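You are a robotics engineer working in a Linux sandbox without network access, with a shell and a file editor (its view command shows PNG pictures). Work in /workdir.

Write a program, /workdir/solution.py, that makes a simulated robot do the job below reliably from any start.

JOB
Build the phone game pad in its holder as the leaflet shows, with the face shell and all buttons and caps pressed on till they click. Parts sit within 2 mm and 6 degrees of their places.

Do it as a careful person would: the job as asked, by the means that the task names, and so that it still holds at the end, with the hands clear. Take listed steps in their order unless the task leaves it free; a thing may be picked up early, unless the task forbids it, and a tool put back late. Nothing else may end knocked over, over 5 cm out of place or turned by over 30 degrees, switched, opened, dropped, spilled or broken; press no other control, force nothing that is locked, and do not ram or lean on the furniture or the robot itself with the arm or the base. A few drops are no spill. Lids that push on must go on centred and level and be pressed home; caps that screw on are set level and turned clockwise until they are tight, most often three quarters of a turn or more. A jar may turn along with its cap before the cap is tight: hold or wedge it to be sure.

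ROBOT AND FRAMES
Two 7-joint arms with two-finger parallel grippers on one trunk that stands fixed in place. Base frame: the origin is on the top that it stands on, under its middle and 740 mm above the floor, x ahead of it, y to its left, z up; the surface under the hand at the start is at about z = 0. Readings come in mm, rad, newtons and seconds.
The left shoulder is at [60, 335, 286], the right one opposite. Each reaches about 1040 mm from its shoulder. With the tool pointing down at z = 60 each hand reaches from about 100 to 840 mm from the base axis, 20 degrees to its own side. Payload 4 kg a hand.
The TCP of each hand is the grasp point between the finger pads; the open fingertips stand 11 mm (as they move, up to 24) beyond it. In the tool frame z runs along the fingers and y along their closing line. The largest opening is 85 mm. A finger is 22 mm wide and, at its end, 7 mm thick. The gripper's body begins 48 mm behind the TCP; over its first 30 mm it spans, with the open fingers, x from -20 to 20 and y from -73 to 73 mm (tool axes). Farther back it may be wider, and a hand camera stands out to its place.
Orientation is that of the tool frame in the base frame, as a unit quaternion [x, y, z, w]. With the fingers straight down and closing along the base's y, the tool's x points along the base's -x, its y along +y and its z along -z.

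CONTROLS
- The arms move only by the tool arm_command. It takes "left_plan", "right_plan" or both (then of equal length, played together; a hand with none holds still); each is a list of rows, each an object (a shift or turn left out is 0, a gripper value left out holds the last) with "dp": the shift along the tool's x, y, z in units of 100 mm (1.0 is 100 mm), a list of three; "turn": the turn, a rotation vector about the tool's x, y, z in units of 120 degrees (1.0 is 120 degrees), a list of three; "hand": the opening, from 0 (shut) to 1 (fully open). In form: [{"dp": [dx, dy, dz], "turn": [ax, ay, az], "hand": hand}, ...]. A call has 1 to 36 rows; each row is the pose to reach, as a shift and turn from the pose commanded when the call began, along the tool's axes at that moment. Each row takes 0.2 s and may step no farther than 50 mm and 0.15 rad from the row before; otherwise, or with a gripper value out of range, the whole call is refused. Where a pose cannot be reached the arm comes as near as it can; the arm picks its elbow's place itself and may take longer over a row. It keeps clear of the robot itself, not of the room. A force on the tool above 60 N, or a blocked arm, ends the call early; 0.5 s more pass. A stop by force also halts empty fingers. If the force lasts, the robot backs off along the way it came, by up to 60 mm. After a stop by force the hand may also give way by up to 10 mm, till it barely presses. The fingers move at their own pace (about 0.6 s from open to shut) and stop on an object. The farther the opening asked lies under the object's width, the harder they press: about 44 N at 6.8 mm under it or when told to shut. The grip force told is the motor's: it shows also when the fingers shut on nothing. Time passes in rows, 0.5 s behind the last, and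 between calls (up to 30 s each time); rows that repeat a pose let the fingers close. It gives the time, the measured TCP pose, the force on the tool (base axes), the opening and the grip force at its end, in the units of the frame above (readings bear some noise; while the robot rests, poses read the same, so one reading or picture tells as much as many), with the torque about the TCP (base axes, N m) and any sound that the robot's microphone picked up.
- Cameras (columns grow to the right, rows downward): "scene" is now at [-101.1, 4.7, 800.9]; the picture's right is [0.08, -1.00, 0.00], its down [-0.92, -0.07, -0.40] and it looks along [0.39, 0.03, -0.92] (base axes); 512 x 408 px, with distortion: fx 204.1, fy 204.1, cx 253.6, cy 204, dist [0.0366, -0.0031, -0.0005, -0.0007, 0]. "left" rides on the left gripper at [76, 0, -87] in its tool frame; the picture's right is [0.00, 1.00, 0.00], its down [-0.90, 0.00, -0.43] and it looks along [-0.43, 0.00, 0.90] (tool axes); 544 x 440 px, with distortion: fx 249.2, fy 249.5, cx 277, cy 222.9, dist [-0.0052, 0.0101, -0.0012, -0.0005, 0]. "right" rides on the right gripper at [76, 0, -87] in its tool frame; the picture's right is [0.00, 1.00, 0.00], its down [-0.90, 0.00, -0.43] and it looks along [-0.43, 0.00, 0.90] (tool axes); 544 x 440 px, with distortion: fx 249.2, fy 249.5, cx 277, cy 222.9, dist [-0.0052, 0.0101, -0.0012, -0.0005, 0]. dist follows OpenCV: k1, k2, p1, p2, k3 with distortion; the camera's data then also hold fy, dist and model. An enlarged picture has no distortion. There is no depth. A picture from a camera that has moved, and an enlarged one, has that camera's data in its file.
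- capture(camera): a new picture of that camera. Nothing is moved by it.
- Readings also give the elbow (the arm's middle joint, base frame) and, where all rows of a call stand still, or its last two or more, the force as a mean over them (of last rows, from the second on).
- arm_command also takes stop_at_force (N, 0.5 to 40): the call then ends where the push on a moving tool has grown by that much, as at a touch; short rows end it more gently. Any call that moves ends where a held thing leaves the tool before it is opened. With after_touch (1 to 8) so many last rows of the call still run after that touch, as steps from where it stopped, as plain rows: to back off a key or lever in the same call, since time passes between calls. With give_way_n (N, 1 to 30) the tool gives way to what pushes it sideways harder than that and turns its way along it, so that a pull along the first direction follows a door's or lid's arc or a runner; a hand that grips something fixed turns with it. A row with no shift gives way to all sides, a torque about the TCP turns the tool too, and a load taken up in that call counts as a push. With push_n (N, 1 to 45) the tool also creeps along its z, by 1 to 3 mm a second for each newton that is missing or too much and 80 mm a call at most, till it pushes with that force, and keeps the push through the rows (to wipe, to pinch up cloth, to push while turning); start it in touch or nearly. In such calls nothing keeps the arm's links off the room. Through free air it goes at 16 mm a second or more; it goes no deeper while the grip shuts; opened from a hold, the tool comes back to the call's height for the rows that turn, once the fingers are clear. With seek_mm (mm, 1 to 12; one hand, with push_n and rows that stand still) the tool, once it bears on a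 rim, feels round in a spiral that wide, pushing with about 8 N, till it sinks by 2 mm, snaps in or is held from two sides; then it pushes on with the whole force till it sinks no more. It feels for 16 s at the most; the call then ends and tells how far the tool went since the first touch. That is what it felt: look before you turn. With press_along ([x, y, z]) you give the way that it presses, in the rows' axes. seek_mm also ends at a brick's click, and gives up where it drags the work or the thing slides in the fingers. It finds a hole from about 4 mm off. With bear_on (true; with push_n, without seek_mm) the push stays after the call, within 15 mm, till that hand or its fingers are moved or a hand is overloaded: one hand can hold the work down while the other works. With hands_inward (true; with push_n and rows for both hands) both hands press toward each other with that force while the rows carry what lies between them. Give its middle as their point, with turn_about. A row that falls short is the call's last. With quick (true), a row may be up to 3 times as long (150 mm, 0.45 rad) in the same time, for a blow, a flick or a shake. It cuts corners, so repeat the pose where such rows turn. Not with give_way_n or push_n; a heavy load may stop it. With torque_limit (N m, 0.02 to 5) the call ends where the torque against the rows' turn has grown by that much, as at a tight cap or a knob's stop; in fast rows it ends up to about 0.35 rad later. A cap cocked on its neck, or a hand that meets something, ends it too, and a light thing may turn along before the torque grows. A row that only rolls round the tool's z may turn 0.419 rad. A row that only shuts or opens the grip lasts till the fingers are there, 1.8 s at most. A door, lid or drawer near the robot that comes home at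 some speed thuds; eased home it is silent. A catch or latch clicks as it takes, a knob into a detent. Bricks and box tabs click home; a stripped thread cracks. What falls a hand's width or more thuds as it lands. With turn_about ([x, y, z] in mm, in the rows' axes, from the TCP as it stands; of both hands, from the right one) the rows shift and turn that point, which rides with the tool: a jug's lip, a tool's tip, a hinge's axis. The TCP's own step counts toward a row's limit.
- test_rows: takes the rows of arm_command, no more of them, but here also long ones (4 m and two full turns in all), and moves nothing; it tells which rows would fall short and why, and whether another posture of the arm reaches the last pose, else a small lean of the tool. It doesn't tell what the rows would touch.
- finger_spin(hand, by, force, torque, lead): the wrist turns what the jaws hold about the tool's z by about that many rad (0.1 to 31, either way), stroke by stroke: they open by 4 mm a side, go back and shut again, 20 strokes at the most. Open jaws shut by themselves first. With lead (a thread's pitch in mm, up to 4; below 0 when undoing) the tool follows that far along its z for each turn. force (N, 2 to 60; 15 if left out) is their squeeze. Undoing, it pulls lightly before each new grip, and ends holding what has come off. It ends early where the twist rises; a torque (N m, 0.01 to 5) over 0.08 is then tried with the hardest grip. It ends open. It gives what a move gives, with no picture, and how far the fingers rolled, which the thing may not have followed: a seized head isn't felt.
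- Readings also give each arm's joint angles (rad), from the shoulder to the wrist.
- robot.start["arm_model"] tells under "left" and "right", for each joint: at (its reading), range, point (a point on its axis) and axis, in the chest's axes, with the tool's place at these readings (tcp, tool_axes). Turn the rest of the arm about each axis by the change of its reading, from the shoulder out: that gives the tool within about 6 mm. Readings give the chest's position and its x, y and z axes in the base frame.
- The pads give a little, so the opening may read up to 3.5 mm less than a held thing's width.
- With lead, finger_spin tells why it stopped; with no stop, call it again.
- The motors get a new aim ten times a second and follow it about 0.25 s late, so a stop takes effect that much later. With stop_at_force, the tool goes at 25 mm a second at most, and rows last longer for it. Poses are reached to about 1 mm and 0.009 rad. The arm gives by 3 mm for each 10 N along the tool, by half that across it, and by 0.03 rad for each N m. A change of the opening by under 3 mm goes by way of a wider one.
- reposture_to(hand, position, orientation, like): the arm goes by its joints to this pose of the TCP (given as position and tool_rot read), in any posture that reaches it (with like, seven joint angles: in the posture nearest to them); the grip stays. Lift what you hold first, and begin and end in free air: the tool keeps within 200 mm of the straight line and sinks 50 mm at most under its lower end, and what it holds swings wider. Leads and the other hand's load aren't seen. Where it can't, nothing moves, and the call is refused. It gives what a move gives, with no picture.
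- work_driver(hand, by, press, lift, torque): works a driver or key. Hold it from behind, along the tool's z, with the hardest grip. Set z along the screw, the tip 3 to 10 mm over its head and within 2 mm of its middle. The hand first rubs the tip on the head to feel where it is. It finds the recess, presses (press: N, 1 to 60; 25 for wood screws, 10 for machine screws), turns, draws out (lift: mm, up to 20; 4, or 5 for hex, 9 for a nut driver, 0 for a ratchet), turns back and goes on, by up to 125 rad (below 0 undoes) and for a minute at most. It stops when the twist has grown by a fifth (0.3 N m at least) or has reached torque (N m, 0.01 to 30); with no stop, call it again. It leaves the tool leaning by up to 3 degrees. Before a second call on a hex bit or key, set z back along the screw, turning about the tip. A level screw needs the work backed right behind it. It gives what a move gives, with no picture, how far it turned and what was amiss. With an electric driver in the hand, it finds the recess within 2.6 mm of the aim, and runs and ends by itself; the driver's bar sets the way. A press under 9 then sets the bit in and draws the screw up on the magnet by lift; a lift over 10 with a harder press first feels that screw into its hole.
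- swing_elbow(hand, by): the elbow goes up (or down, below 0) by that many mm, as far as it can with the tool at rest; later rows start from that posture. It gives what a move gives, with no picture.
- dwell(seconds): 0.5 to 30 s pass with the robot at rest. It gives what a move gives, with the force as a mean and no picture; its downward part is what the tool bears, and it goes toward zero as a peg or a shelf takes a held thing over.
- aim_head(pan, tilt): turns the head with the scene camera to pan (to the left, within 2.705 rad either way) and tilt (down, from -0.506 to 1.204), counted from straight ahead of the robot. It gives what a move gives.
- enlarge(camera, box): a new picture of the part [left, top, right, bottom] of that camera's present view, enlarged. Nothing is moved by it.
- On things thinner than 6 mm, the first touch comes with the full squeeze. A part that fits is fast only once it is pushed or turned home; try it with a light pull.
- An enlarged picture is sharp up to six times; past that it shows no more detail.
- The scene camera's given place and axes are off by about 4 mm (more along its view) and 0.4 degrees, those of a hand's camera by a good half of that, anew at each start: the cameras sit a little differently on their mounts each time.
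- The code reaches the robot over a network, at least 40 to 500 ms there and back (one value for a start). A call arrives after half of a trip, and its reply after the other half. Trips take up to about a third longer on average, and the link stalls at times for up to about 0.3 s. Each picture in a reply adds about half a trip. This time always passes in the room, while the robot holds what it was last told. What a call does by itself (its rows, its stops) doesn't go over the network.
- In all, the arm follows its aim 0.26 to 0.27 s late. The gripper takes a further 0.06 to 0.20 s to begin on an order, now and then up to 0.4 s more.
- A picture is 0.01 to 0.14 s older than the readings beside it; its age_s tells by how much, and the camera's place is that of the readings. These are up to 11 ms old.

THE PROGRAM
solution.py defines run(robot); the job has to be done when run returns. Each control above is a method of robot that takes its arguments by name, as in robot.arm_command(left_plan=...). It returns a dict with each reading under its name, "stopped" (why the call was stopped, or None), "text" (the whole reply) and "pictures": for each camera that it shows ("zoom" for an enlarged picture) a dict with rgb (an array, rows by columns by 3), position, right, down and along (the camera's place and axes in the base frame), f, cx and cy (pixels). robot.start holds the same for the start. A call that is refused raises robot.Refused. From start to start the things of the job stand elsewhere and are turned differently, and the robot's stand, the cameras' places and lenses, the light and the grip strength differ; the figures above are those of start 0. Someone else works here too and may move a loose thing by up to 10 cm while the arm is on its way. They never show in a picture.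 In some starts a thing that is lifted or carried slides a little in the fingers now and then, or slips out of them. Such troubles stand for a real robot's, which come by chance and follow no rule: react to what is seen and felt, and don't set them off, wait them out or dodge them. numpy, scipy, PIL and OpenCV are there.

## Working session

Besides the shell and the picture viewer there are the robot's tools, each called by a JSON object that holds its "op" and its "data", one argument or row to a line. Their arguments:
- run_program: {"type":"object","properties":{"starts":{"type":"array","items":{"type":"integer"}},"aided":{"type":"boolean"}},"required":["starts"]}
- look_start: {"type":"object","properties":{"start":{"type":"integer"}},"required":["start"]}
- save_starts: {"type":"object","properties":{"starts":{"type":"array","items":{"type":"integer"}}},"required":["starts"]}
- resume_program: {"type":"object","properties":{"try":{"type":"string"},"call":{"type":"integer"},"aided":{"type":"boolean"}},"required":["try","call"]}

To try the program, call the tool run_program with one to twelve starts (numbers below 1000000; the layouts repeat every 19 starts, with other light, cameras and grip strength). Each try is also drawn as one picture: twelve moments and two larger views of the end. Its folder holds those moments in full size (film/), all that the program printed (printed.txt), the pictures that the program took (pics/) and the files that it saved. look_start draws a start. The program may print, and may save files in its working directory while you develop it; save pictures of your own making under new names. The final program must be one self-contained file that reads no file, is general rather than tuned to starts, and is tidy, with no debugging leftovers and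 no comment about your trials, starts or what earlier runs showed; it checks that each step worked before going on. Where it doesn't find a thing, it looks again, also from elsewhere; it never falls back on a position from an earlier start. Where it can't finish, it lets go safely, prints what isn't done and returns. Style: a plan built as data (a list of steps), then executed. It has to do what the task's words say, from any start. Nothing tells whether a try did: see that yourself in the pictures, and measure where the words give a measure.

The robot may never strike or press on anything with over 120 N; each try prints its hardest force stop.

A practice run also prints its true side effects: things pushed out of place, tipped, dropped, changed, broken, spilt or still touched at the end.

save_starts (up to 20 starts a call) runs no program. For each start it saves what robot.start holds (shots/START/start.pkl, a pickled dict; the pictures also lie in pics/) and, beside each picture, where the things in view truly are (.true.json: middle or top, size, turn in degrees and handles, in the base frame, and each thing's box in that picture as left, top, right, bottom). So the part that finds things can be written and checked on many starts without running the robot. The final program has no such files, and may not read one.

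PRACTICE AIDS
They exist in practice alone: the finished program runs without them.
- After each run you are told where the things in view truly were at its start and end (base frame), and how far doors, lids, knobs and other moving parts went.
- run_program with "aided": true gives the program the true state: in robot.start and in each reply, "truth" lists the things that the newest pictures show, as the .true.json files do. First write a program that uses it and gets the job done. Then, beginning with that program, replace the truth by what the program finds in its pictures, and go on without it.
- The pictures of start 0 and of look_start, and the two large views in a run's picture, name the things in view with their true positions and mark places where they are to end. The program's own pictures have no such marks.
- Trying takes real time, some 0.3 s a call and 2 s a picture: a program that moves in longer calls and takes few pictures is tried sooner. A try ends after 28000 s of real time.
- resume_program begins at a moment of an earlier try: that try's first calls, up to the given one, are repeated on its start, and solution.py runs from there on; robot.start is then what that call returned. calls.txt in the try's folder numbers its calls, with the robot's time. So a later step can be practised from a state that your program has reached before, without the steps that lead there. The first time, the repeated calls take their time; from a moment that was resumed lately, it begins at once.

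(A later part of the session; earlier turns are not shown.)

```bash
cd /workdir && cat src/f_plan.py
```

```text
# ---------------------------------------------------------------- finding ways

HOVER = 65.0                      # from how far back the hand comes to a grip
CARRY = 28.0                      # how high a part is carried
LIMB = 58.0                       # the radius of an arm's links
LEAN = np.radians(67.5)           # how far the hand can lean with its fingertips on the mat


@dataclass
class Grip:
    """A way to take a part."""
    arm: Arm
    hold: np.ndarray              # the tool's pose in the part's frame
    width: float                  # of the part between the fingers
    turn: float = 0.0             # says which of the part's like poses is meant
    rough: bool = False           # whether the part may turn as the fingers shut
    opening: float = 0.0          # of the fingers on their way to the part
    deep: float = 0.0             # how much deeper than planned the fingers have taken it


def hold_at(frame, shift, width, tilt=0.0):
    """The tool's pose with the lowest point of the fingertips on a frame's x axis, and the hand leaning by tilt."""
    rise = 5 * (np.cos(tilt) + abs(np.sin(tilt)))
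    return frame @ pose(shift, 0, rise) @ lean(tilt) @ pose(-6 * np.sign(tilt), 0, fingertip(width) - 5) @ DOWN


def contacts(shape, span):
    """Points all over the two sides at which the fingers meet a part."""
    points = shape.points if span.knob is None else span.knob
    sides = [points[y > y.max() - 0.15] for y in np.outer([1, -1], points @ span.frame[:3, 1])]
    return [np.linspace(side.mean(0), side, 8).reshape(-1, 3) for side in sides]


def bite(sides, hold, width):
    """How far inside the rims of both pads, up to 5 mm, the fingers bear on these sides."""
    pads = [carry(inv(hold), side).T for side in sides]
    return min(5, *[np.minimum(11 - np.abs(x), fingertip(width) - z).max() for x, _, z in pads])


def setting(thing, hold, most=PI):
    """How a held thing is to meet the mat: as nearly upright as the hand can lean."""
    if not thing.astray:
        return np.eye(4)
    up = inv(hold)[:3, 2]
    needed = wrap(np.arctan2(up[0], -up[2]) - 0.7 * PI) + 0.7 * PI
    angle = np.clip(needed, -0.6, min(most, LEAN + 0.22 * thing.shape.flat))
    lie = lean(-angle if needed < 1.3 * PI and abs(up[1]) < 0.7 else 0) @ DOWN @ inv(hold)
    return pose(*-carry(lie, thing.shape.middle)[:2], -carry(lie, thing.shape.points)[:, 2].min()) @ lie


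def off_table(tool, width):
    """The tool's pose, raised if need be so that the hand is clear of the table."""
    hand = hand_model(round(width))
    return pose(z=max(0, 0.4 - carry(tool, hand.fingers)[:, 2].min(), 2 - carry(tool, hand.body)[:, 2].min())) @ tool


def stray_holds(thing, frame, held, span):
    """The holds, each with a cost, with the fingers closing along a frame's y and pressing a thing into the held pose.

    A good hold has both pads well on the thing, and sets it down upright without letting it fall.
    """
    shape, width = thing.shape, span.width
    sides, fingers = contacts(shape, span), hand_model(round(width + 2)).fingers
    reached = carry(inv(frame) @ thing.place, np.vstack(sides))
    (back, _, bottom), (front, _, top) = reached.min(0), reached.max(0)
    shifts = np.linspace(-45, 45, 7) if front - back > 60 else np.arange(-12, 12.1, 2) * (1 + (front - back) / 24)
    for tilt, shift, tip in product((0, 0.1, 0.2, -0.3, 0.33, 0.5, -0.6, 0.7), shifts, np.arange(top - 3, bottom - 6, -1.3)):
        tool = off_table(hold_at(frame @ pose(z=tip), shift + (back + front) / 2, width, tilt), width)
        depth, hold = bite(sides, inv(thing.place) @ tool, width), inv(held) @ tool
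        if depth < 2.6 or span.knob is not None and clearance(carry(hold, fingers), shape.pieces, 1) < 0.6:
            continue
        lie = setting(thing, hold)
        fall, askew = (off_table(lie @ hold, width) - lie @ hold)[2, 3], tilt_of(lie)
        topples = (4 * askew if shape.flat else min(7, 25 * askew ** 2)) + 8 * max(0, askew - 1.5 + 0.3 * shape.flat)
        yield topples + 0.45 * fall + 1.5 * (5 - depth) + 1.5 * abs(tilt) + 0.03 * abs(shift), hold


def stray_ways(thing):
    """The ways to close the fingers on a thing that lies anyhow, the best first.

    Each is a frame with the fingers closing along its y, the thing's pose once they have shut, and the span.
    After the thing's own spans come rough ones, across any level axis, on the whole of it or on its top.
    """
    shape, ways = thing.shape, []
    for span, turn in product(shape.spans if shape.period else shape.spans[:1], hand_turns(shape)):
        span = span._replace(frame=pose(z=shape.middle[2] - span.frame[2, 3]) @ span.frame @ pose(yaw=turn))
        (x, y, slope), up, middle = (thing.place @ span.frame)[:3, 1:].T
        for roll in {0, np.arcsin(slope) * (abs(slope) > 0.14)} if abs(slope) < 0.6 else ():
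            frame = pose(*middle, np.arctan2(-x, y)) @ twist([0, 0, 0, roll, 0, 0])
            tipped = np.arctan2(up @ frame[:3, 0], up @ frame[:3, 2])
            cost = 6 * abs(slope) - abs(roll) + 4 * (-2.7 < tipped < -0.5) + span.width / 50
            ways.append((cost, frame, frame @ lean(tipped) @ inv(span.frame), span, False))
    surface = np.vstack([shape.points] + [piece.faces[:, :3] for piece in shape.pieces])
    heights = carry(thing.place, surface)[:, 2]
    for (cost, knob), yaw in product(((9, shape.points), (12, surface[heights > heights.max() - 5.5])), np.arange(24) * PI / 12):
        frame = pose(*thing.middle, yaw)
        y = carry(inv(frame) @ thing.place, knob)[:, 1]
        frame = frame @ pose(y=(y.min() + y.max()) / 2)
        span = Span(inv(thing.place) @ frame, np.ptp(y), knob)
        one, other = contacts(shape, span)
        if 6 < span.width < 45:
            ways.append((cost + norm(np.cross(one[0] - other[0], span.frame[:3, 1])), frame, thing.place, span, True))
    return [way[1:] for way in sorted(ways, key=lambda w: w[0])]


def drawn_back(tool, by=HOVER):
    return tool @ pose(z=-by)


def above(tool, by=CARRY):
    return pose(z=by) @ tool


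def like_turns(shape):
    return np.arange(0, 2 * PI - 0.01, shape.period or PI / 12)


def hand_turns(shape):
    """The turns of the hand that leave a span of the shape as it is."""
    return {*like_turns(shape).round(4), round(PI, 4)}


def open_spans(thing):
    """The spans of an upright thing in which the fingertips stay over the table."""
    return [span for span in thing.shape.spans if (thing.place @ span.frame)[2, 3] > 0]


class Planner:
    """Works out grips, viewpoints and routes that keep the arms clear of everything known."""

    def __init__(self, rig, table):
        self.rig, self.table = rig, table
        self.failures = []            # arms with the poses at which they have failed

    def has_failed(self, arm, tool, within):
        return any(a is arm and np.abs(t - tool)[:3, :3].max() < 0.2 and apart(t, tool) < within for a, t in self.failures)

    def obstacles(self, arm, but=None):
        """The solids on the table, the other arm where it waits, and the arm's own foot."""
        other = self.rig.other(arm)
        return self.table.solids(but) + other.solids(other.parked) + arm.solids(arm.parked)[:1]

    @staticmethod
    def hand_room(tool, width, solids, enough=6.0):
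        """The fingers' distance from the solids; the rest of the hand has to keep farther off."""
        hand = hand_model(round(width))
        body = carry(tool, hand.body)
        return min(clearance(carry(tool, hand.fingers), solids, enough),
                   clearance(body, solids, enough + 4) - 4, 3 * body[:, 2].min())

    def arm_room(self, arm, joints, solids):
        """The links' distance from the solids."""
        _, ends = arm.bones(joints)
        axis = np.linspace(ends[1:-1], ends[2:], 12).reshape(-1, 3)
        return clearance(axis, solids[:-1], LIMB + 30) - LIMB

    def reaches(self, arm, tools, solids):
        """The arm's posture at the first of these poses, if it can take them all; else None."""
        postures = []
        for tool in tools:
            postures.append(arm.posture(tool))
            if postures[-1] is None or self.arm_room(arm, postures[-1], solids) < 0:
                return None
        return postures[0] if np.ptp(postures, axis=0).max() < 1.2 else None

    def approach_room(self, tool, width, opening, solids):
        """The room that the hand has on its way down to a grip and while it shuts."""
        room = self.hand_room(tool, width, solids)
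        for back in (0, 8, 30, HOVER):
            if room > 0:
                room = min(room, self.hand_room(drawn_back(tool, back), opening, solids))
        return room

    def seat_holds(self, step, span):
        """The holds with which the fingers fit in at a step's seat, each with a cost."""
        table, width, holds = self.table, span.width, []
        seat = table.seat(step) @ pose(z=step.let_go)
        solids = HOLDER.solids + [s.at(place) for done, place in table.built.items() for s in done.shape.solids]
        shifts = (0, -14, 14) if width > 50 else (0, -3, 3, -6, 6)
        for turn, shift in product(hand_turns(step.shape), shifts):
            hold = hold_at(span.frame @ pose(yaw=turn), shift, width)
            room = min(clearance(carry(seat @ hold, hand_model(round(w)).fingers), solids, 2.5) for w in (width, width + 3))
            if room > 0.7:
                holds.append((abs(shift) / max(shifts) - room, hold))
        return holds

    def direct_grip(self, thing, step):
        """The best grip with which one arm can both take the thing and put it in its seat."""
        span, options = open_spans(thing)[0], []
        obstacles = {arm: self.obstacles(arm, thing) for arm in self.rig.arms}
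        for arm, (cost, hold) in product(self.rig.arms, self.seat_holds(step, span)):
            seat = arm.holder @ self.table.seat(step) @ pose(z=step.let_go) @ hold
            there = self.reaches(arm, [drawn_back(seat, CARRY), seat], obstacles[arm])
            for turn in like_turns(thing.shape) if there is not None else ():
                tool = thing.place @ pose(yaw=turn) @ hold
                roll = -arm.outward * wrap(yaw_of(tool) - arm.bearing(tool[:, 3]))
                effort = abs(roll - there[6]) + 0.5 * abs(roll - arm.joints[6]) + 0.3 * abs(roll)
                reach = norm(tool[:2, 3] - arm.base) + norm(seat[:2, 3] - arm.base)
                idle = np.abs(arm.joints - arm.parked).max() < 0.05
                options.append((2 * cost + 0.5 * effort + reach / 400 + 1.5 * idle, Grip(arm, hold, span.width, turn)))
        return self.first_fit(thing, options)

    def any_grip(self, thing):
        """The best grip with which an arm can lift the thing at all, with the hand leaning if need be."""
        shape, options = thing.shape, []
        for k, span in enumerate(open_spans(thing)[:3 if shape.period else 1]):
            frame = pose(z=min(0, 1.3 - span.frame[2, 3]) if span.knob is None else 0) @ span.frame
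            shifts = (0, -20, 20, -40, 40) if span.width > 50 else (0, -3, 3, -6, 6)
            for shift, tilt in product(shifts, np.radians([0, -15, 15, -25, 25, -35, 35, -42, 42, -50, 50])):
                depth = bite(contacts(shape, span), hold_at(frame, shift, span.width, tilt), span.width)
                for arm, turn in product(self.rig.arms, hand_turns(shape)) if depth > 2.6 else ():
                    cost = k + abs(shift) / max(shifts) + 6 * abs(tilt) - depth + norm(thing.place[:2, 3] - arm.base) / 400
                    options.append((cost, Grip(arm, hold_at(frame @ pose(yaw=turn), shift, span.width, tilt), span.width)))
        return self.first_fit(thing, options)

    def stray_grip(self, thing):
        """A grip on a thing that lies anyhow, if possible one that can stand it up again.

        The thing's pose is made to agree with the way in which the shut fingers will hold it.
        """
        for frame, held, span, rough in stray_ways(thing):
            options = [(cost + norm(frame[:2, 3] - arm.base) / 400, Grip(arm, hold, span.width, rough=rough))
                       for cost, hold in stray_holds(thing, frame, held, span) for arm in self.rig.arms]
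            grip = self.first_fit(thing, options, held)
            if grip:
                thing.place = held
                return grip
        return None

    def first_fit(self, thing, options, held=None):
        """The cheapest of the options, given as cost and grip, that has room; or None."""
        best, obstacles = (np.inf, None), {arm: self.obstacles(arm, thing) for arm in self.rig.arms}
        for cost, grip in sorted(options, key=lambda o: o[0]):
            if cost >= best[0]:
                break
            tool, solids = self.tool_at(thing.place if held is None else held, grip), obstacles[grip.arm]
            if not grip.arm.may_reach(tool) or self.has_failed(grip.arm, tool, 10):
                continue
            for spare, extra in ((10, 0), (5, 1.5), (3, 4)):
                room = self.approach_room(tool, grip.width, grip.width + spare, solids)
                total = cost + extra + max(0, 4 - room)
                if room > 0.8 and total < best[0] and self.reaches(grip.arm, [drawn_back(tool), tool], solids) is not None:
                    best = (total, replace(grip, opening=grip.width + spare))
        return best[1]

    @staticmethod
    def tool_at(place, grip):
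        """The tool's pose for a grip on a thing at this pose."""
        return off_table(place @ pose(yaw=grip.turn) @ grip.hold, grip.width)

    def free_places(self, thing, grip):
        """Poses on the mat to set a held thing down at, from where it can be taken to its seat; the best first."""
        arm, table, shape = grip.arm, self.table, thing.shape
        free = table.mat & ~table.unseen & ~footprints(table.solids(thing), 0)
        room = 2 * cv2.distanceTransform(np.uint8(free), cv2.DIST_L2, 3)
        seat = table.holder @ table.seat(next(step for step in table.pending() if step.shape is shape))
        finishers = [a for a in self.rig.arms if 250 < norm(seat[:2, 3] - a.base) < 700] or self.rig.arms
        solids, options = self.obstacles(arm, thing), []
        for i, j in np.argwhere(room[::8, ::8] > shape.radius + 16) * 8:
            spot = np.array([CELL_X[i, j], CELL_Y[i, j]])
            if norm(spot) > 190 and any(280 < norm(spot - a.base) < 650 for a in finishers):
                cost = norm(spot - seat[:2, 3]) + 0.5 * norm(spot - arm.tool[:2, 3]) - 5 * min(room[i, j] - shape.radius, 50)
                best = arm.bearing(spot) if thing.astray else yaw_of(arm.tool)
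                options += [(cost + (40 + 110 * thing.astray) * abs(yaw), *spot, 0, best + yaw) for yaw in np.arange(-5, 7) * PI / 6]
        for most in (PI, 1.1, 0.85, 0.4) if thing.astray else (0,):
            lie = setting(thing, grip.hold, most)
            lie = pose(yaw=-yaw_of(lie @ grip.hold)) @ lie
            held = self.tool_at(lie, grip)
            for spot in (pose(*option[1:]) for option in sorted(options)):
                tool = spot @ held
                if (arm.may_reach(tool) and not self.has_failed(arm, tool, 70)
                        and self.approach_room(tool, grip.width, grip.width + 8, solids) > 4.5
                        and self.reaches(arm, [above(tool), tool, above(drawn_back(tool, 20))], solids) is not None):
                    yield spot @ lie

    def viewpoint(self, arm, point, height, yaws, aside=0.0, slants=(0.25, 0.0, 0.5)):
        """A pose of the tool, at about this height, from which its camera sees the point; or None."""
        solids = self.obstacles(arm)
        for z, slant, yaw in product((height, height + 70, height + 140), slants, yaws):
            tool = pose(*point[:2], z, yaw) @ pose(slant * (z + 87) - 76, aside) @ DOWN
            if self.hand_room(tool, WIDEST, solids, 20) < 15:
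                continue
            joints = self.reaches(arm, [tool], solids)
            if joints is not None:
                sight = arm.sight(tool)
                sight.blockers += self.table.tall + solids[len(self.table.solids()):] + arm.solids(joints)[1:3]
                if sight.shows(np.array([point])).all():
                    return tool
        return None

    def route(self, arm, target, load=None, but=None):
        """The postures by which the arm gets to a pose, with the points of a load in the tool's frame."""
        start, goal = arm.joints, arm.posture(target)
        if goal is None:
            raise Refusal('the %s arm cannot get there' % arm.side)
        solids, width = self.obstacles(arm, but), arm.width

        def room(joints):
            tool = arm.forward(joints)[0]
            points = carry(tool, hand_model(round(width)).fingers[::7] if load is None else load)
            return min(self.hand_room(tool, width, solids, 15), self.arm_room(arm, joints, solids) + 10,
                       clearance(points, solids, 15), points[:, 2].min() - 11)

        @lru_cache(None)
        def clear(i, j):
            a, b = stations[i], stations[j]
            count = int(np.abs(b - a)[:6].max() / 0.04 + abs(b - a)[6] / 0.2) + 3
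            least = min(room(a), room(b), 13) - 2
            return all(room(q) > least for q in np.roll(np.linspace(a, b, count)[1:-1], count // 2, 0))

        stations = [start, goal]
        if clear(0, 1):
            return [goal]
        stations += [q for q in self.waypoints(arm, target, goal) if q is not None and room(q) > 10]
        lengths = norm(np.array(stations)[:, None, :6] - np.array(stations)[:, :6]) + 0.2
        for _ in range(2500):
            toward, way = dijkstra(lengths, indices=1, return_predecessors=True)[1], [0]
            if toward[0] < 0:
                break
            while way[-1] != 1:
                way.append(toward[way[-1]])
            blocked = next((leg for leg in zip(way, way[1:]) if not clear(*leg)), None)
            if blocked is None:
                return [stations[k] for k in way[1:]]
            lengths[blocked] = lengths[blocked[::-1]] = np.inf
        raise Refusal('the %s arm finds no way there' % arm.side)

    @staticmethod
    def waypoints(arm, target, goal):
        """Postures round both ends of a move, over the straight way and on arcs between them."""
        for end, dx, dy, dz in product((arm.tool, target), (-90, 0, 60), (-70, 0, 70), (0, 70)):
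            yield arm.posture(pose(dx, dy, dz) @ end)
        for share, lift in product((0.25, 0.5, 0.75), (40, 120)):
            yield arm.posture(above(between(arm.tool, target, share), lift))
        level = max(arm.tool[2, 3], target[2, 3])
        for share, lift in product((0.08, 0.3, 0.5, 0.7, 0.92), (0, 20, 60, 150)):
            joints = arm.joints + share * (goal - arm.joints)
            for _ in range(3):
                tool = arm.forward(joints)[0]
                joints[1] -= (level + lift - tool[2, 3]) / max(norm(tool[:2, 3] - arm.base), 200)
            yield joints if abs(joints[1]) < 2 else None
        for radius, z in product((270, 350, 450, 580), (level, level + 50, level + 130, 400)):
            joints = arm.posture(pose(arm.base[0] + radius, arm.base[1], z) @ DOWN)
            for share in (0, 0.5, 1) if joints is not None else ():
                shoulder, *_, wrist = arm.joints + share * (goal - arm.joints)
                yield np.r_[shoulder, joints[1:6], wrist]

    def waiting_posture(self, arm):
        """A posture high up and as far out to the arm's own side as the walls allow."""
        for bearing in arm.outward * np.radians([60, 45, 30, 15]):
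            tool = pose(*arm.base, 330, bearing) @ pose(x=290) @ DOWN
            if self.hand_room(tool, WIDEST, self.table.tall, 30) > 25:
                return arm.posture(tool)
        return arm.parked
```

```bash
cd /workdir && sed -n 1,300p src/g_work.py
```

```text
# ---------------------------------------------------------------- looking round

class Scout:
    """Moves the arms about and finds out where things are."""

    def __init__(self, rig):
        self.rig = rig
        self.table = self.planner = None
        self.lens = None              # the head camera's view
        self.head = np.eye(4)         # the correction of its place
        self.held = None              # the thing in a hand, with its grip

    def travel(self, arm, target):
        """Takes the tool to a pose by a clear route, with the other arm out of the way."""
        self.park(self.rig.other(arm))
        self.drive(arm, target)

    def drive(self, arm, target):
        thing, load = None, None
        if self.held and self.held[1].arm is arm:
            thing, grip = self.held
            load = carry(inv(grip.hold), thing.shape.body.corners)
        route = self.planner.route(arm, target, load, thing)
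        for joints in route[:-1]:
            arm.swing(joints, arm.forward(joints)[0])
        if np.abs(route[-1] - arm.joints).max() > 0.01:
            arm.swing(route[-1], target)

    def park(self, arm):
        if np.abs(arm.joints - arm.parked).max() > 0.05:
            self.drive(arm, arm.forward(arm.parked)[0])

    def head_pictures(self):
        """The table in enlarged pictures of the head camera."""
        self.rig.call('aim_head', pan=0.0, tilt=1.1)
        self.lens = View(self.rig.call('capture', camera='scene')['pictures']['scene'])
        cells = [spots(rounded(290, 335, 0, x, y), 0) for x in (620, 350, 80) for y in range(-660, 661, 330)]
        return [self.rig.enlarge('scene', self.lens, cell) for cell in cells]

    def overhead(self, views):
        return Overhead(views, MAST + [s for arm in self.rig.arms for s in arm.solids(arm.joints)])

    def set_up(self):
        """Finds the fixed things, calibrates the cameras on the holder and looks for the parts."""
        for arm in self.rig.arms:
            target = pose(arm.base[0] + 270, arm.base[1], 430) @ DOWN
            arm.parked = arm.posture(target)
            arm.swing(arm.parked, target)
        pictures = self.head_pictures()
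        hiding = MAST + [s for arm in self.rig.arms for s in arm.solids(arm.joints)]
        self.table = Table(Overhead([View(p) for p in pictures], hiding))
        close = self.rig.enlarge('scene', self.lens, carry(self.table.holder, spots(rounded(230, 140), 12)))
        self.planner = Planner(self.rig, self.table)
        for arm in self.rig.arms:
            arm.parked = self.planner.waiting_posture(arm)
        for arm in self.rig.arms[::-1]:
            if not (self.calibrate(arm, 0.0) or self.calibrate(arm, 0.3)):
                raise Trouble('the %s camera does not show the holder well' % arm.side)
        holder = self.rig.arms[0].holder
        self.head, _, shares = calibrate([View(close)], HOLDER, holder, np.zeros(6), 4.5)
        log('head', untwist(self.head) * [1, 1, 1, 1e3, 1e3, 1e3], shares)  #D
        views = [View(p, self.head) for p in pictures]
        self.table = self.planner.table = Table(Overhead(views, hiding))
        self.table.holder = holder
        self.table.find_parts(Overhead(views, hiding))
        log('missing', [s.name for s in self.table.missing()])  #D
        self.explore(list(self.table.missing()))
        for t in self.table.loose:  #D
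            log(t.shape.name, t.place[:3, 3].round(), np.degrees(yaw_of(t.place)).round())  #D

    def calibrate(self, arm, turn):
        """Finds how the hand's camera sits on its mount, and where this arm has the holder; tells whether it has."""
        holder, views, tools = self.table.holder, [], []
        bearing = arm.bearing(holder[:, 3]) + turn
        for roll, height, aside in ((-2.3, 190, 50), (-1.4, 90, -20), (-0.5, 170, -50), (0.5, 90, 20), (1.4, 150, 60),
                                    (2.3, 110, -40)):
            yaws = bearing + roll + np.array([0, 0.3, -0.3, 0.6, -0.6])
            tool = self.planner.viewpoint(arm, holder[:3, 3] + [0, 0, 12], height, yaws, aside)
            if tool is not None:
                self.travel(arm, tool)
                views.append(arm.look(carry(holder, spots(rounded(215, 125), 12))))
                tools.append(arm.tool)
        if len(views) < 3:
            return False
        slope = np.vstack([np.c_[tool[:3, :3], np.eye(3, 2)] for tool in tools])
        gaps = np.concatenate([(tool - view.told)[:3, 3] for tool, view in zip(tools, views)])
        arm.offset = pose(*np.linalg.lstsq(slope, gaps, rcond=None)[0][3:])
        for view in views:
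            view.camera = view.told = arm.offset @ view.told
        arm.correction, arm.holder, shares = calibrate(views, HOLDER, holder, (20, 20, 0, 0, 0, 0.1))
        log(arm.side, 'calibrated', arm.offset[:2, 3], untwist(arm.correction) * [1, 1, 1, 1e3, 1e3, 1e3], arm.holder[:2, 3], np.degrees(yaw_of(arm.holder)), shares)  #D
        if shares.min() < 0.45:
            return False
        mounts = [inv(tool) @ view.told @ arm.correction for tool, view in zip(tools, views)]
        arm.mount = mounts[0] @ twist(np.mean([untwist(inv(mounts[0]) @ m) for m in mounts], 0))
        around = carry(arm.holder, rim(rounded(240, 150), 0, gap=5)[:, :3])
        arm.mat = np.median(tints_of(np.hstack([view.sample(view.project(around)[None], view.rgb) for view in views])[0]), 0)
        self.table.holder = arm.holder
        return True

    def view_from_above(self, point, height):
        """Brings a hand's camera over a point; gives the arm, or None."""
        for arm in sorted(self.rig.arms, key=lambda a: norm(point[:2] - a.base)):
            tool = self.planner.viewpoint(arm, point, height, arm.bearing(point) + np.array([0, 0.8, -0.8, 1.6, -1.6, 2.4, -2.4]))
            if tool is not None and self.visit(arm, tool):
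                return arm
        return None

    def look_round(self, point):
        """Looks for missing parts round a point of the table, with a hand's camera; gives the views taken."""
        arm = self.view_from_above(point, 190)
        views = [self.overhead([arm.look(spots(circle(150, *point[:2]), 0))])] if arm else []
        for view in views:
            self.table.find_parts(view)
        return views

    def visit(self, arm, tool):
        """Goes to a viewpoint; tells whether there was a way."""
        try:
            self.travel(arm, tool)
        except Refusal:
            return False
        return True

    def explore(self, shapes):
        """Looks into the places not yet seen until none of these shapes is missing; gives the views taken."""
        table, views = self.table, []
        table.unseen &= ~footprints(table.fixed() + [arm.solids(arm.parked)[0] for arm in self.rig.arms], 8)
        for _ in range(12):
            open_cells = ndimage.binary_erosion(table.unseen, iterations=3)
            if not (open_cells.any() and any(table.missing()[shape] for shape in shapes)):
                break
            weight = cv2.GaussianBlur(np.float32(open_cells), (0, 0), 25) * open_cells * (1.2 - CELL_X / AHEAD)
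            cell = np.unravel_index(weight.argmax(), weight.shape)
            point = np.array([CELL_X[cell], CELL_Y[cell], 5.0])
            log('explore', point, [s.name for s in table.missing()])  #D
            views += self.look_round(point)
            table.unseen &= np.hypot(CELL_X - point[0], CELL_Y - point[1]) > 35
        return views

    def survey(self):
        """Looks again where the loose parts lie, as far as the head camera shows the table; gives its view."""
        for arm in self.rig.arms:
            self.park(arm)
        view, table = self.overhead([View(p, self.head) for p in self.head_pictures()]), self.table
        before, table.loose = table.loose, [thing for thing in table.loose if thing.astray or thing.doubtful]
        hidden, table.unseen = ~ndimage.binary_erosion(view.free, iterations=5), table.mat.copy()
        table.find_parts(view)
        for old in before:
            there = [thing for thing in table.loose if old.overlaps(thing)]
            if not there and table.missing()[old.shape] and (hidden & footprints([old.body], 0)).any():
                table.loose.append(old)
            elif there and there[0].shape is old.shape and apart(there[0].place, old.place) < 5:
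                there[0].doubtful = old.doubtful
        log('survey: missing', [s.name for s in table.missing()])  #D
        return view

    def views_round(self, shape, point, reach):
        """Pictures from several sides of the space within reach of a point, each with its odds for the shape."""
        def viewpoints(arm):
            tools = (self.planner.viewpoint(arm, point, point[2] + 45 + 1.3 * reach, yaws, slants=(0.5, 0.35, 0.15))
                     for yaws in arm.bearing(point) + np.add.outer([-2.1, 0, 2.1], [0, 0.4, -0.4, 0.8, -0.8]))
            return arm, [tool for tool in tools if tool is not None]

        arm, tools = max(map(viewpoints, self.rig.arms), key=lambda v: len(v[1]) - norm(point[:2] - v[0].base) / 1000)
        views = []
        for tool in tools:
            if self.visit(arm, tool):
                if arm.width < WIDEST - 5:
                    arm.open_to(WIDEST)
                view = arm.look(np.vstack([spots(circle(reach, *point[:2]), point[2] + z) for z in (-10, 10)]))
                known = painted(view, self.table.distractions() + [*enumerate(view.blockers[:6], 200)])
                view.odds = odds_of(view, shape, arm.mat, point, known)
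                views.append(view)
        return views

    def candidates(self, shape, point, reach):
        """The poses, the best first and each with its rating, in which a part may lie within reach of a point."""
        views, found = self.views_round(shape, point, reach), []
        if len(views) < 2:
            return []
        for lead in [*gather(views, shape, point, reach, self.table.fixed(finely=True)), point]:
            place, rating = attitude(views, shape, lead)
            if not self.table.has(Thing(shape, place)):
                found.append((place, rating))
                if rating > 0.74:
                    break
        found.sort(key=lambda f: -f[1])
        for place, rating in found:  #D
            log('candidate', len(RECORD) - len(views), len(views), shape.name, reach, carry(place, shape.middle), 'tilt', np.degrees(tilt_of(place)), 'rating', rating)  #D
        for k in range(len(views) if found else 0):  #D
            RECORD[-1 - k] += (shape.name, found[0][0])  #D
        self.note_case(shape, point, reach, len(views), found)  #D
        return found

    def note_case(self, shape, point, reach, n, found):  #D
        t = self.table  #D
        CASES.append(dict(shape=shape.name, point=point, reach=reach, first=len(RECORD) - n, n=n, holder=t.holder, mat={a.side: a.mat for a in self.rig.arms}, built=[(PLAN.index(s), p) for s, p in t.built.items()], loose=[(x.shape.name, x.place) for x in t.loose], rests={s.name: [vars(p) for p in v] for s, v in t.rests.items()}, tall=[vars(p) for p in t.tall], found=found, truth=self.rig.readings.get('truth')))  #D

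    def examine(self, shape, point, reach=0):
        """Looks for a part that lies anyhow at a point or within reach of it; gives it, or None."""
        leads = [carry(place, shape.middle) for place, rating in self.candidates(shape, point, reach)
                 if rating > 0.47] if reach else [point]
        for lead in leads[:2]:
            for place, rating in self.candidates(shape, lead, shape.radius + 14)[:1]:
                if rating > 0.55:
                    return self.table.thing_at(shape, place)
        return None

    def leads(self, shape, point, near):
        """Where a lost part may be, as points with a reach: where it was last seen, on the holder, then all over the table."""
        table = self.table
        if near:
            yield point, 0
        yield point * [1, 1, 0] + [0, 0, 10], 125
        if norm(point[:2] - table.holder[:2, 3]) > 20:
            yield table.holder[:3, 3] + [0, 0, 25], 110
        for blob in self.survey().blobs(shape, 3):
            yield blob, 30
        for view in self.explore([shape]):
            for blob in view.blobs(shape, 1):
                yield blob, 30
        cells = np.dstack([CELL_X, CELL_Y])[45::90, 45::90][table.mat[45::90, 45::90]]
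        for cell in sorted(cells, key=lambda c: norm(c - point[:2])):
            yield np.r_[cell, 10], 125

    def track(self, shape, point, near=False):
        """Looks for a part that has fallen or toppled near a point; gives it if it was seen from close by."""
        self.table.traces[shape] = point
        for lead, reach in self.leads(shape, point, near):
            if not self.table.missing()[shape]:
                return None
            thing = self.examine(shape, lead, reach)
            if thing:
                self.table.loose.append(thing)
                return thing
        return None

    def find(self, shape):
        """Looks for a part of which there is no trace."""
        self.explore([shape])
        if self.table.missing()[shape]:
            self.track(shape, self.table.traces.get(shape, self.table.holder[:3, 3]))
        if not any(thing.shape is shape for thing in self.table.loose):
            raise Trouble('no %s is to be found' % shape.name)

    def inspect(self, arm, thing):
        """Measures a loose thing from close by; tells whether it stands there."""
        shape = thing.shape
        view = arm.look(carry(thing.place, shape.body.corners * [1 + 12 / shape.radius, 1 + 12 / shape.radius, 1]))
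        guesses = [pose(*thing.place[:2, 3], z, yaw_of(thing.place)) for z in {0.0, shape.rest}]
        try:
            place, share = max((recognise(view, shape, g, 12, 0.2) for g in guesses), key=lambda f: f[1])
        except Trouble:
            return False
        log('inspect', len(RECORD) - 1, shape.name, place[:3, 3], np.degrees(yaw_of(place)), 'moved', apart(place, thing.place), 'share', share)  #D
        if share > 0.55:
            thing.place = place
            self.table.note_stands()
        return share > 0.55

    def look_again(self, thing):
        """Looks for a thing that is not where or as it was thought to be."""
        table, point = self.table, thing.place[:3, 3] * [1, 1, 0] + [0, 0, 5]
        table.loose.remove(thing)
        table.mistaken = table.mistaken[-3:] + [thing]
        self.look_round(point)
        if table.missing()[thing.shape]:
            self.track(thing.shape, point)


# ---------------------------------------------------------------- doing the job

class Worker(Scout):
    """Carries the plan out."""

    def choose(self, things, step):
        """The thing to take next and the grip, if there is one; also tells whether that grip serves for the seat."""
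        things = sorted(things, key=lambda t: apart(t.place, self.table.holder))
        for direct, thing in product((True, False), things):
            grip = self.planner.direct_grip(thing, step) if direct else self.planner.any_grip(thing)
            if grip:
                return thing, grip, direct
        return things[0], None, False

    @contextmanager
    def trying(self, arm, tool):
        """Notes a pose of the tool as one to avoid if what is done there goes wrong."""
        try:
            yield
        except Trouble as trouble:
            if not isinstance(trouble, Slip):
                self.planner.failures.append((arm, tool))
            raise

    def approach(self, thing, grip):
        """Brings the hand over a thing and measures it from there; tells whether the grip still suits."""
        before, tool = thing.place, self.planner.tool_at(thing.place, grip)
        log('grip', grip.arm.side, tool[:3, 3], np.degrees(yaw_of(tool)), 'opening', grip.opening, 'hold', untwist(grip.hold @ DOWN))  #D
        with self.trying(grip.arm, tool):
```

```bash
cd /workdir && sed -n 300,600p src/g_work.py; cat src/z_dev.py build.sh
```

```text
        with self.trying(grip.arm, tool):
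            self.travel(grip.arm, drawn_back(tool))
        grip.arm.open_to(min(WIDEST, grip.width + 30) if thing.shape.large else grip.opening)
        if not self.inspect(grip.arm, thing):
            self.look_again(thing)
            return False
        tool, solids = self.planner.tool_at(thing.place, grip), self.planner.obstacles(grip.arm, thing)
        return (norm((before - thing.place)[:3, 3]) < 6 and abs(wrap(yaw_of(before) - yaw_of(thing.place))) < 0.3
                and self.planner.approach_room(tool, grip.width, grip.opening, solids) > 0.5)

    def grasp(self, thing, grip, tool):
        """Brings the fingers round a thing and shuts them."""
        arm, slack = grip.arm, 1.5 * thing.astray
        arm.move(drawn_back(tool, 22), width=grip.opening)
        arm.settle(drawn_back(tool, 22))
        thing.doubtful = True
        touched = arm.feel(tool, 4, 3)
        if not touched and norm((arm.tool - tool)[:3, 3]) > 0.9:
            touched = arm.feel(tool, 4)
        log('at grip', touched, untwist(inv(tool) @ arm.tool) * [1, 1, 1, 57, 57, 57], arm.read('ft_force'))  #D
        if norm((arm.tool - tool)[:3, 3]) > (1.4 + slack if touched else 2.5):
            arm.move(drawn_back(tool, 22), 8)
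            raise Trouble('something is in the way of the fingers')
        least = 6 if grip.rough else grip.width
        arm.open_to(least - 7)
        log('shut', arm.width, arm.read('finger_force'), untwist(inv(tool) @ arm.tool) * [1, 1, 1, 57, 57, 57])  #D
        if not max(least - 3.5, 3) < arm.width < grip.width + 1.5 + slack:
            arm.open_to(grip.opening)
            arm.move(drawn_back(tool, 22), 8)
            raise Trouble('the fingers did not get the %s' % thing.shape.name)

    def pick(self, thing, grip):
        """Takes a thing that has just been measured, and lifts it."""
        arm, tool = grip.arm, self.planner.tool_at(thing.place, grip)
        with self.trying(arm, tool):
            self.grasp(thing, grip, tool)
        shift = untwist(inv(arm.tool) @ thing.place @ pose(yaw=grip.turn) @ grip.hold)
        self.held = thing, replace(grip, hold=grip.hold @ pose(-shift[0], 0, -shift[2]), turn=0.0, deep=-shift[2])
        self.table.loose.remove(thing)
        self.rig.sounds = []
        arm.move(above(arm.tool, 12), 6)
        arm.move(drawn_back(tool, -CARRY / tool[2, 2]))

    def slid(self):
        """How far the held thing has shifted in the fingers."""
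        thing, grip = self.held
        place, corners = grip.arm.tool @ inv(grip.hold), thing.shape.body.corners
        view = grip.arm.look(carry(place, corners * 1.3))
        view.camera = grip.arm.tool @ grip.arm.mount
        seen, share = fit([view], thing.shape, place, (1, 1, 0, 0, 0, 0.03), (2, 1.2, 0.8, 0.5, 0.4))
        log('in hand', len(RECORD) - 1, untwist(inv(grip.arm.tool) @ seen @ grip.hold)[[0, 1, 5]] * [1, 1, 57], 'share', share, 'width', grip.arm.width)  #D
        RECORD[-1] = RECORD[-1][:5] + (view.camera,) + RECORD[-1][6:] + (thing.shape.name, place)  #D
        return norm(carry(seen, corners) - carry(place, corners)).max() if share > 0.45 else np.inf

    def let_go(self, spare):
        thing, grip = self.held
        self.held = None
        grip.arm.open_to(grip.width + spare)

    def set_down(self):
        """Sets the held thing down on a free part of the mat."""
        thing, grip = self.held
        arm = grip.arm
        for place in islice(self.planner.free_places(thing, grip), 8):
            tool = self.planner.tool_at(place, grip)
            if self.visit(arm, above(tool)):
                break
            self.planner.failures.append((arm, tool))
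        else:
            raise Trouble('there is no free place for the %s' % thing.shape.name)
        log('set down', place[:3, 3], 'tilt', np.degrees(tilt_of(place)), 'lean', 180 - np.degrees(tilt_of(tool)), 'fall', (tool - place @ grip.hold)[2, 3])  #D
        with self.trying(arm, tool):
            arm.move(above(tool, 12))
            arm.feel(above(tool, -6), 2.5, 1.2)
        log('on mat', (arm.tool - tool)[:3, 3], arm.read('ft_force'))  #D
        middle = carry(arm.tool @ inv(grip.hold), thing.shape.middle)
        self.table.loose.append(Thing(thing.shape, pose(*middle[:2], 0, yaw_of(place)), doubtful=thing.astray))
        self.let_go(8)
        arm.move(above(drawn_back(arm.tool, 10), 2), 5)
        arm.move(above(drawn_back(tool, 20)))

    def rescue(self, thing):
        """Takes a thing that is astray and stands it on the mat, or turns it toward that."""
        grip = self.planner.stray_grip(thing)
        if not grip:
            self.planner.failures.clear()
            thing.doubtful = True
            raise Trouble('no hand can get at the %s' % thing.shape.name)
        tool = self.planner.tool_at(thing.place, grip)
        log('stray grip', grip.arm.side, tool[:3, 3], 'width', grip.width, grip.opening, 'lean', 180 - np.degrees(tilt_of(tool)), 'rough' * grip.rough)  #D
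        with self.trying(grip.arm, tool):
            self.travel(grip.arm, drawn_back(tool))
        if apart(thing.place, self.table.holder) < 80 + thing.shape.radius:
            self.table.shake()
        self.pick(thing, grip)
        self.set_down()

    def insert(self, step):
        """Puts the held thing in its seat and lets go of it."""
        def proud():
            return (arm.tool - tool)[2, 3] > step.let_go + max(1.3, 0.25 * step.depth)

        def lean_on():
            arm.move(drawn_back(arm.tool, -2.5), 1)
            log('leant', untwist(inv(tool) @ arm.tool) * [1, 1, 1, 57, 57, 57], arm.read('ft_force'))  #D

        thing, grip = self.held
        arm, seat = grip.arm, self.table.seat(step)
        tool = arm.holder @ seat @ grip.hold
        tool = pose(*getattr(self, 'test', (0, 0))) @ tool  #D
        self.travel(arm, drawn_back(tool, CARRY))
        if self.slid() > 2:
            raise Trouble('the %s has slid in the fingers' % thing.shape.name)
        arm.settle(drawn_back(tool, step.depth + 4))
        log('over seat', untwist(inv(tool) @ arm.tool) * [1, 1, 1, 57, 57, 57])  #D
        touched = arm.feel(drawn_back(tool, step.let_go + grip.deep if step.let_go else -4), 8, 1.5)
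        log('in seat', touched, untwist(inv(tool) @ arm.tool) * [1, 1, 1, 57, 57, 57], arm.read('ft_force'), 'deep', grip.deep)  #D
        for remedy in (lean_on, arm.seek, lean_on):
            if proud():
                remedy()
        if proud():
            raise Trouble('the %s does not go in' % thing.shape.name)
        if apart(arm.tool, tool) > 0.7 and not step.press:
            arm.aim = arm.tool
            arm.settle(pose(z=(arm.tool - tool)[2, 3]) @ tool, 0.5)
            log('centred', untwist(inv(tool) @ arm.tool) * [1, 1, 1, 57, 57, 57], arm.read('ft_force'))  #D
        self.table.built[step] = seat
        self.let_go(3.5)
        arm.move(drawn_back(arm.tool, 10), 5)
        arm.move(drawn_back(tool, 40))

    def press(self, arm, step):
        """Presses a part with the shut fingers; tells whether it has clicked."""
        def clicked():
            return self.rig.sounds.count('snap') > self.rig.sounds.count('pop')

        top = arm.holder @ self.table.built[step] @ pose(z=step.shape.height + fingertip(0))
        top = pose(*top[:3, 3], yaw_of(arm.tool)) @ DOWN
        arm.open_to(0)
        arm.settle(drawn_back(top, 10), 0.6)
        for force in (step.press, 2 * step.press):
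            arm.feel(top @ pose(z=0.4 * force + 2), force, 1)
            log('press', force, untwist(inv(top) @ arm.tool)[:3], arm.read('ft_force'))  #D
            if clicked() or (arm.tool - top)[2, 3] > 4.5:
                break
        arm.move(drawn_back(top, 40))
        return clicked()

    def sits(self, arm, step):
        """Looks whether a step's part is in its place."""
        shape, place = step.shape, arm.holder @ self.table.built[step]
        view = arm.look(carry(place, shape.body.corners * (1 + 14 / shape.radius)))
        seen, share = fit([view], shape, place, UPRIGHT, (2, 1.2, 0.8, 0.5, 0.4))
        log('placed', len(RECORD) - 1, untwist(inv(place) @ seen)[[0, 1, 5]] * [1, 1, 57], share)  #D
        RECORD[-1] += (shape.name, place)  #D
        good = share > 0.5 and apart(seen, place) < 1.9 and abs(wrap(yaw_of(seen) - yaw_of(place))) < 0.09
        if good and shape.large:
            self.table.built[step] = inv(arm.holder) @ seen
        return good

    def secure(self, step, arm=None):
        """Presses the part in a step's seat on, if it has to click, and checks it; else the step counts as not done."""
        table = self.table
        seat = Thing(step.shape, table.holder @ table.built[step])
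        arm = arm or self.view_from_above(seat.middle, 100)
        if not arm:
            raise Trouble('no hand gets to the %s' % step.shape.name)
        clicked = step.press and self.press(arm, step)
        arm.open_to(WIDEST if step.shape.large else 40)
        if (self.sits(arm, step) and not step.press) or clicked:
            table.checked |= {*table.built} if step.shape.large else {step}
        else:
            print('TAKE BACK', clicked)  #D
            del table.built[step]
            table.shake()
            self.track(step.shape, seat.middle, near=True)

    def reconsider(self, thing):
        """Looks at a thing from several sides, and puts down how it lies."""
        self.table.loose.remove(thing)
        seen = self.examine(thing.shape, thing.middle)
        if seen:
            self.table.loose.append(seen)
        else:
            self.track(thing.shape, thing.middle)

    def advance(self):
        """Does the next thing that brings the plan on."""
        table = self.table
        for thing in table.loose:
            if thing.astray:
                return self.reconsider(thing) if thing.doubtful else self.rescue(thing)
        for step in reversed(table.built):
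            if step not in table.checked:
                return self.secure(step)
        step = table.pending()[0]
        things = [thing for thing in table.loose if thing.shape is step.shape]
        if not things:
            return self.find(step.shape)
        for thing in things:
            if thing.doubtful:
                return self.reconsider(thing)
        thing, grip, direct = self.choose(things, step)
        if not grip:
            thing.astray = True
        elif self.approach(thing, grip):
            self.pick(thing, grip)
            if not direct:
                return self.set_down()
            self.insert(step)
            self.secure(step, grip.arm)

    def retrieve(self, shape, point):
        """Finds a part that has slipped out of the fingers at a point; it may have fallen into its seat."""
        table = self.table
        if norm(point[:2] - table.holder[:2, 3]) < 130 + shape.radius:
            table.shake()
        thing = self.track(shape, point)
        for step in takewhile(lambda step: step.shape is shape, table.pending()):
            if thing and table.seats(thing, step):
                log('in its seat')  #D
                table.loose.remove(thing)
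                table.built[step] = table.seat(step)

    def recover(self, trouble):
        """Gets the hands free and clear after something went wrong, and finds out how things lie."""
        thing, grip = self.held or (None, None)
        if thing and isinstance(trouble, Slip):
            log('SLIP at', grip.arm.tool[:3, 3], self.rig.readings['clock'])  #D
            self.table.traces[thing.shape] = grip.arm.tool[:3, 3]
            self.let_go(10)
        for arm in self.rig.arms:
            if arm.tool[2, 3] < 90:
                arm.move(above(arm.tool, min(CARRY, 95 - arm.tool[2, 3])), 8)
        if self.held:
            self.set_down()
        elif thing:
            self.retrieve(thing.shape, self.table.traces[thing.shape])
        elif not isinstance(trouble, Refusal) and not any(thing.astray for thing in self.table.loose):
            self.survey()

    def work(self):
        """Does the steps of the plan in their order."""
        tries, trouble = Counter(), None
        while self.table.undone():
            step = self.table.undone()[0]
            self.checkpoint(step, tries)  #D
            tries[step] += 1
            if tries[step] > 50:
                raise trouble or Trouble('the %s does not come to its place' % step.shape.name)
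            try:
                if trouble:
                    self.recover(trouble)
                else:
                    self.advance()
                trouble = None
            except Trouble as error:
                trouble = error
                print('TROUBLE', error)  #D

    def checkpoint(self, step, tries):  #D
        if not tries[step]:  #D
            import state  #D
            state.save(globals(), self, PLAN.index(step))  #D
            print('---', PLAN.index(step), step.shape.name, self.rig.readings['clock'], 'call', self.rig.calls)  #D

    def finish(self):
        """Sets down what is still held and takes the hands clear."""
        self.rig.deadline = self.rig.readings['clock'] + 200
        if self.held:
            try:
                self.recover(None)
            except Trouble:
                if self.held:
                    arm = self.held[1].arm
                    arm.feel(pose(z=-arm.tool[2, 3]) @ arm.tool, 3, 5)
                    self.let_go(10)
                    arm.move(drawn_back(arm.tool))
        for arm in self.rig.arms:
            self.park(arm)


def run(robot):
    worker = Worker(Rig(robot))
    for stage in (lambda: (worker.set_up(), worker.work()), worker.finish):
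        try:
            stage()
        except (Trouble, Overdue) as trouble:
            print('Stopped:', trouble)
    left = worker.table.undone() if worker.table else PLAN
    print('Not done: ' + ', '.join(step.shape.name for step in left) if left else 'The game pad is built.')


def run(robot):
    import sys, pickle, traceback
    sys.path.insert(0, '/workdir/dev')
    import state
    try:
        if robot.start['clock'] > 0:
            worker, first = state.load(globals(), robot)
            KEYS.update(robot.start)
            worker.rig.readings.update(robot.start)
        else:
            worker, first = Worker(Rig(robot)), 0
            worker.set_up()
        if 'experiment' in globals() and experiment(worker, first):
            return
        try:
            worker.work()
        except (Trouble, Overdue) as e:
            print('STOPPED', e)
        worker.finish()
        print('DONE', worker.rig.readings['clock'], [s.shape.name for s in worker.table.undone()])
    except Exception:
        print('CRASH', traceback.format_exc()[-1500:])
    finally:
        pickle.dump(RECORD, open('record.pkl', 'wb'))
        pickle.dump(CASES, open('cases.pkl', 'wb'))
        print('.' * 1500)
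#!/bin/bash
# build.sh [final | extra.py]: dev/core.py always has the #D lines; solution.py has them (and the dev driver) unless "final"
cd /workdir; cat src/[a-y]_*.py > dev/core.py
if [ "$1" = final ]; then grep -v '#D$' dev/core.py | python3 -c "
import sys,re
s=sys.stdin.read(); s=re.sub(r'\n{4,}','\n\n\n',s); print(s.rstrip())" > solution.py
else cat dev/core.py src/z_dev.py $1 > solution.py; fi
```

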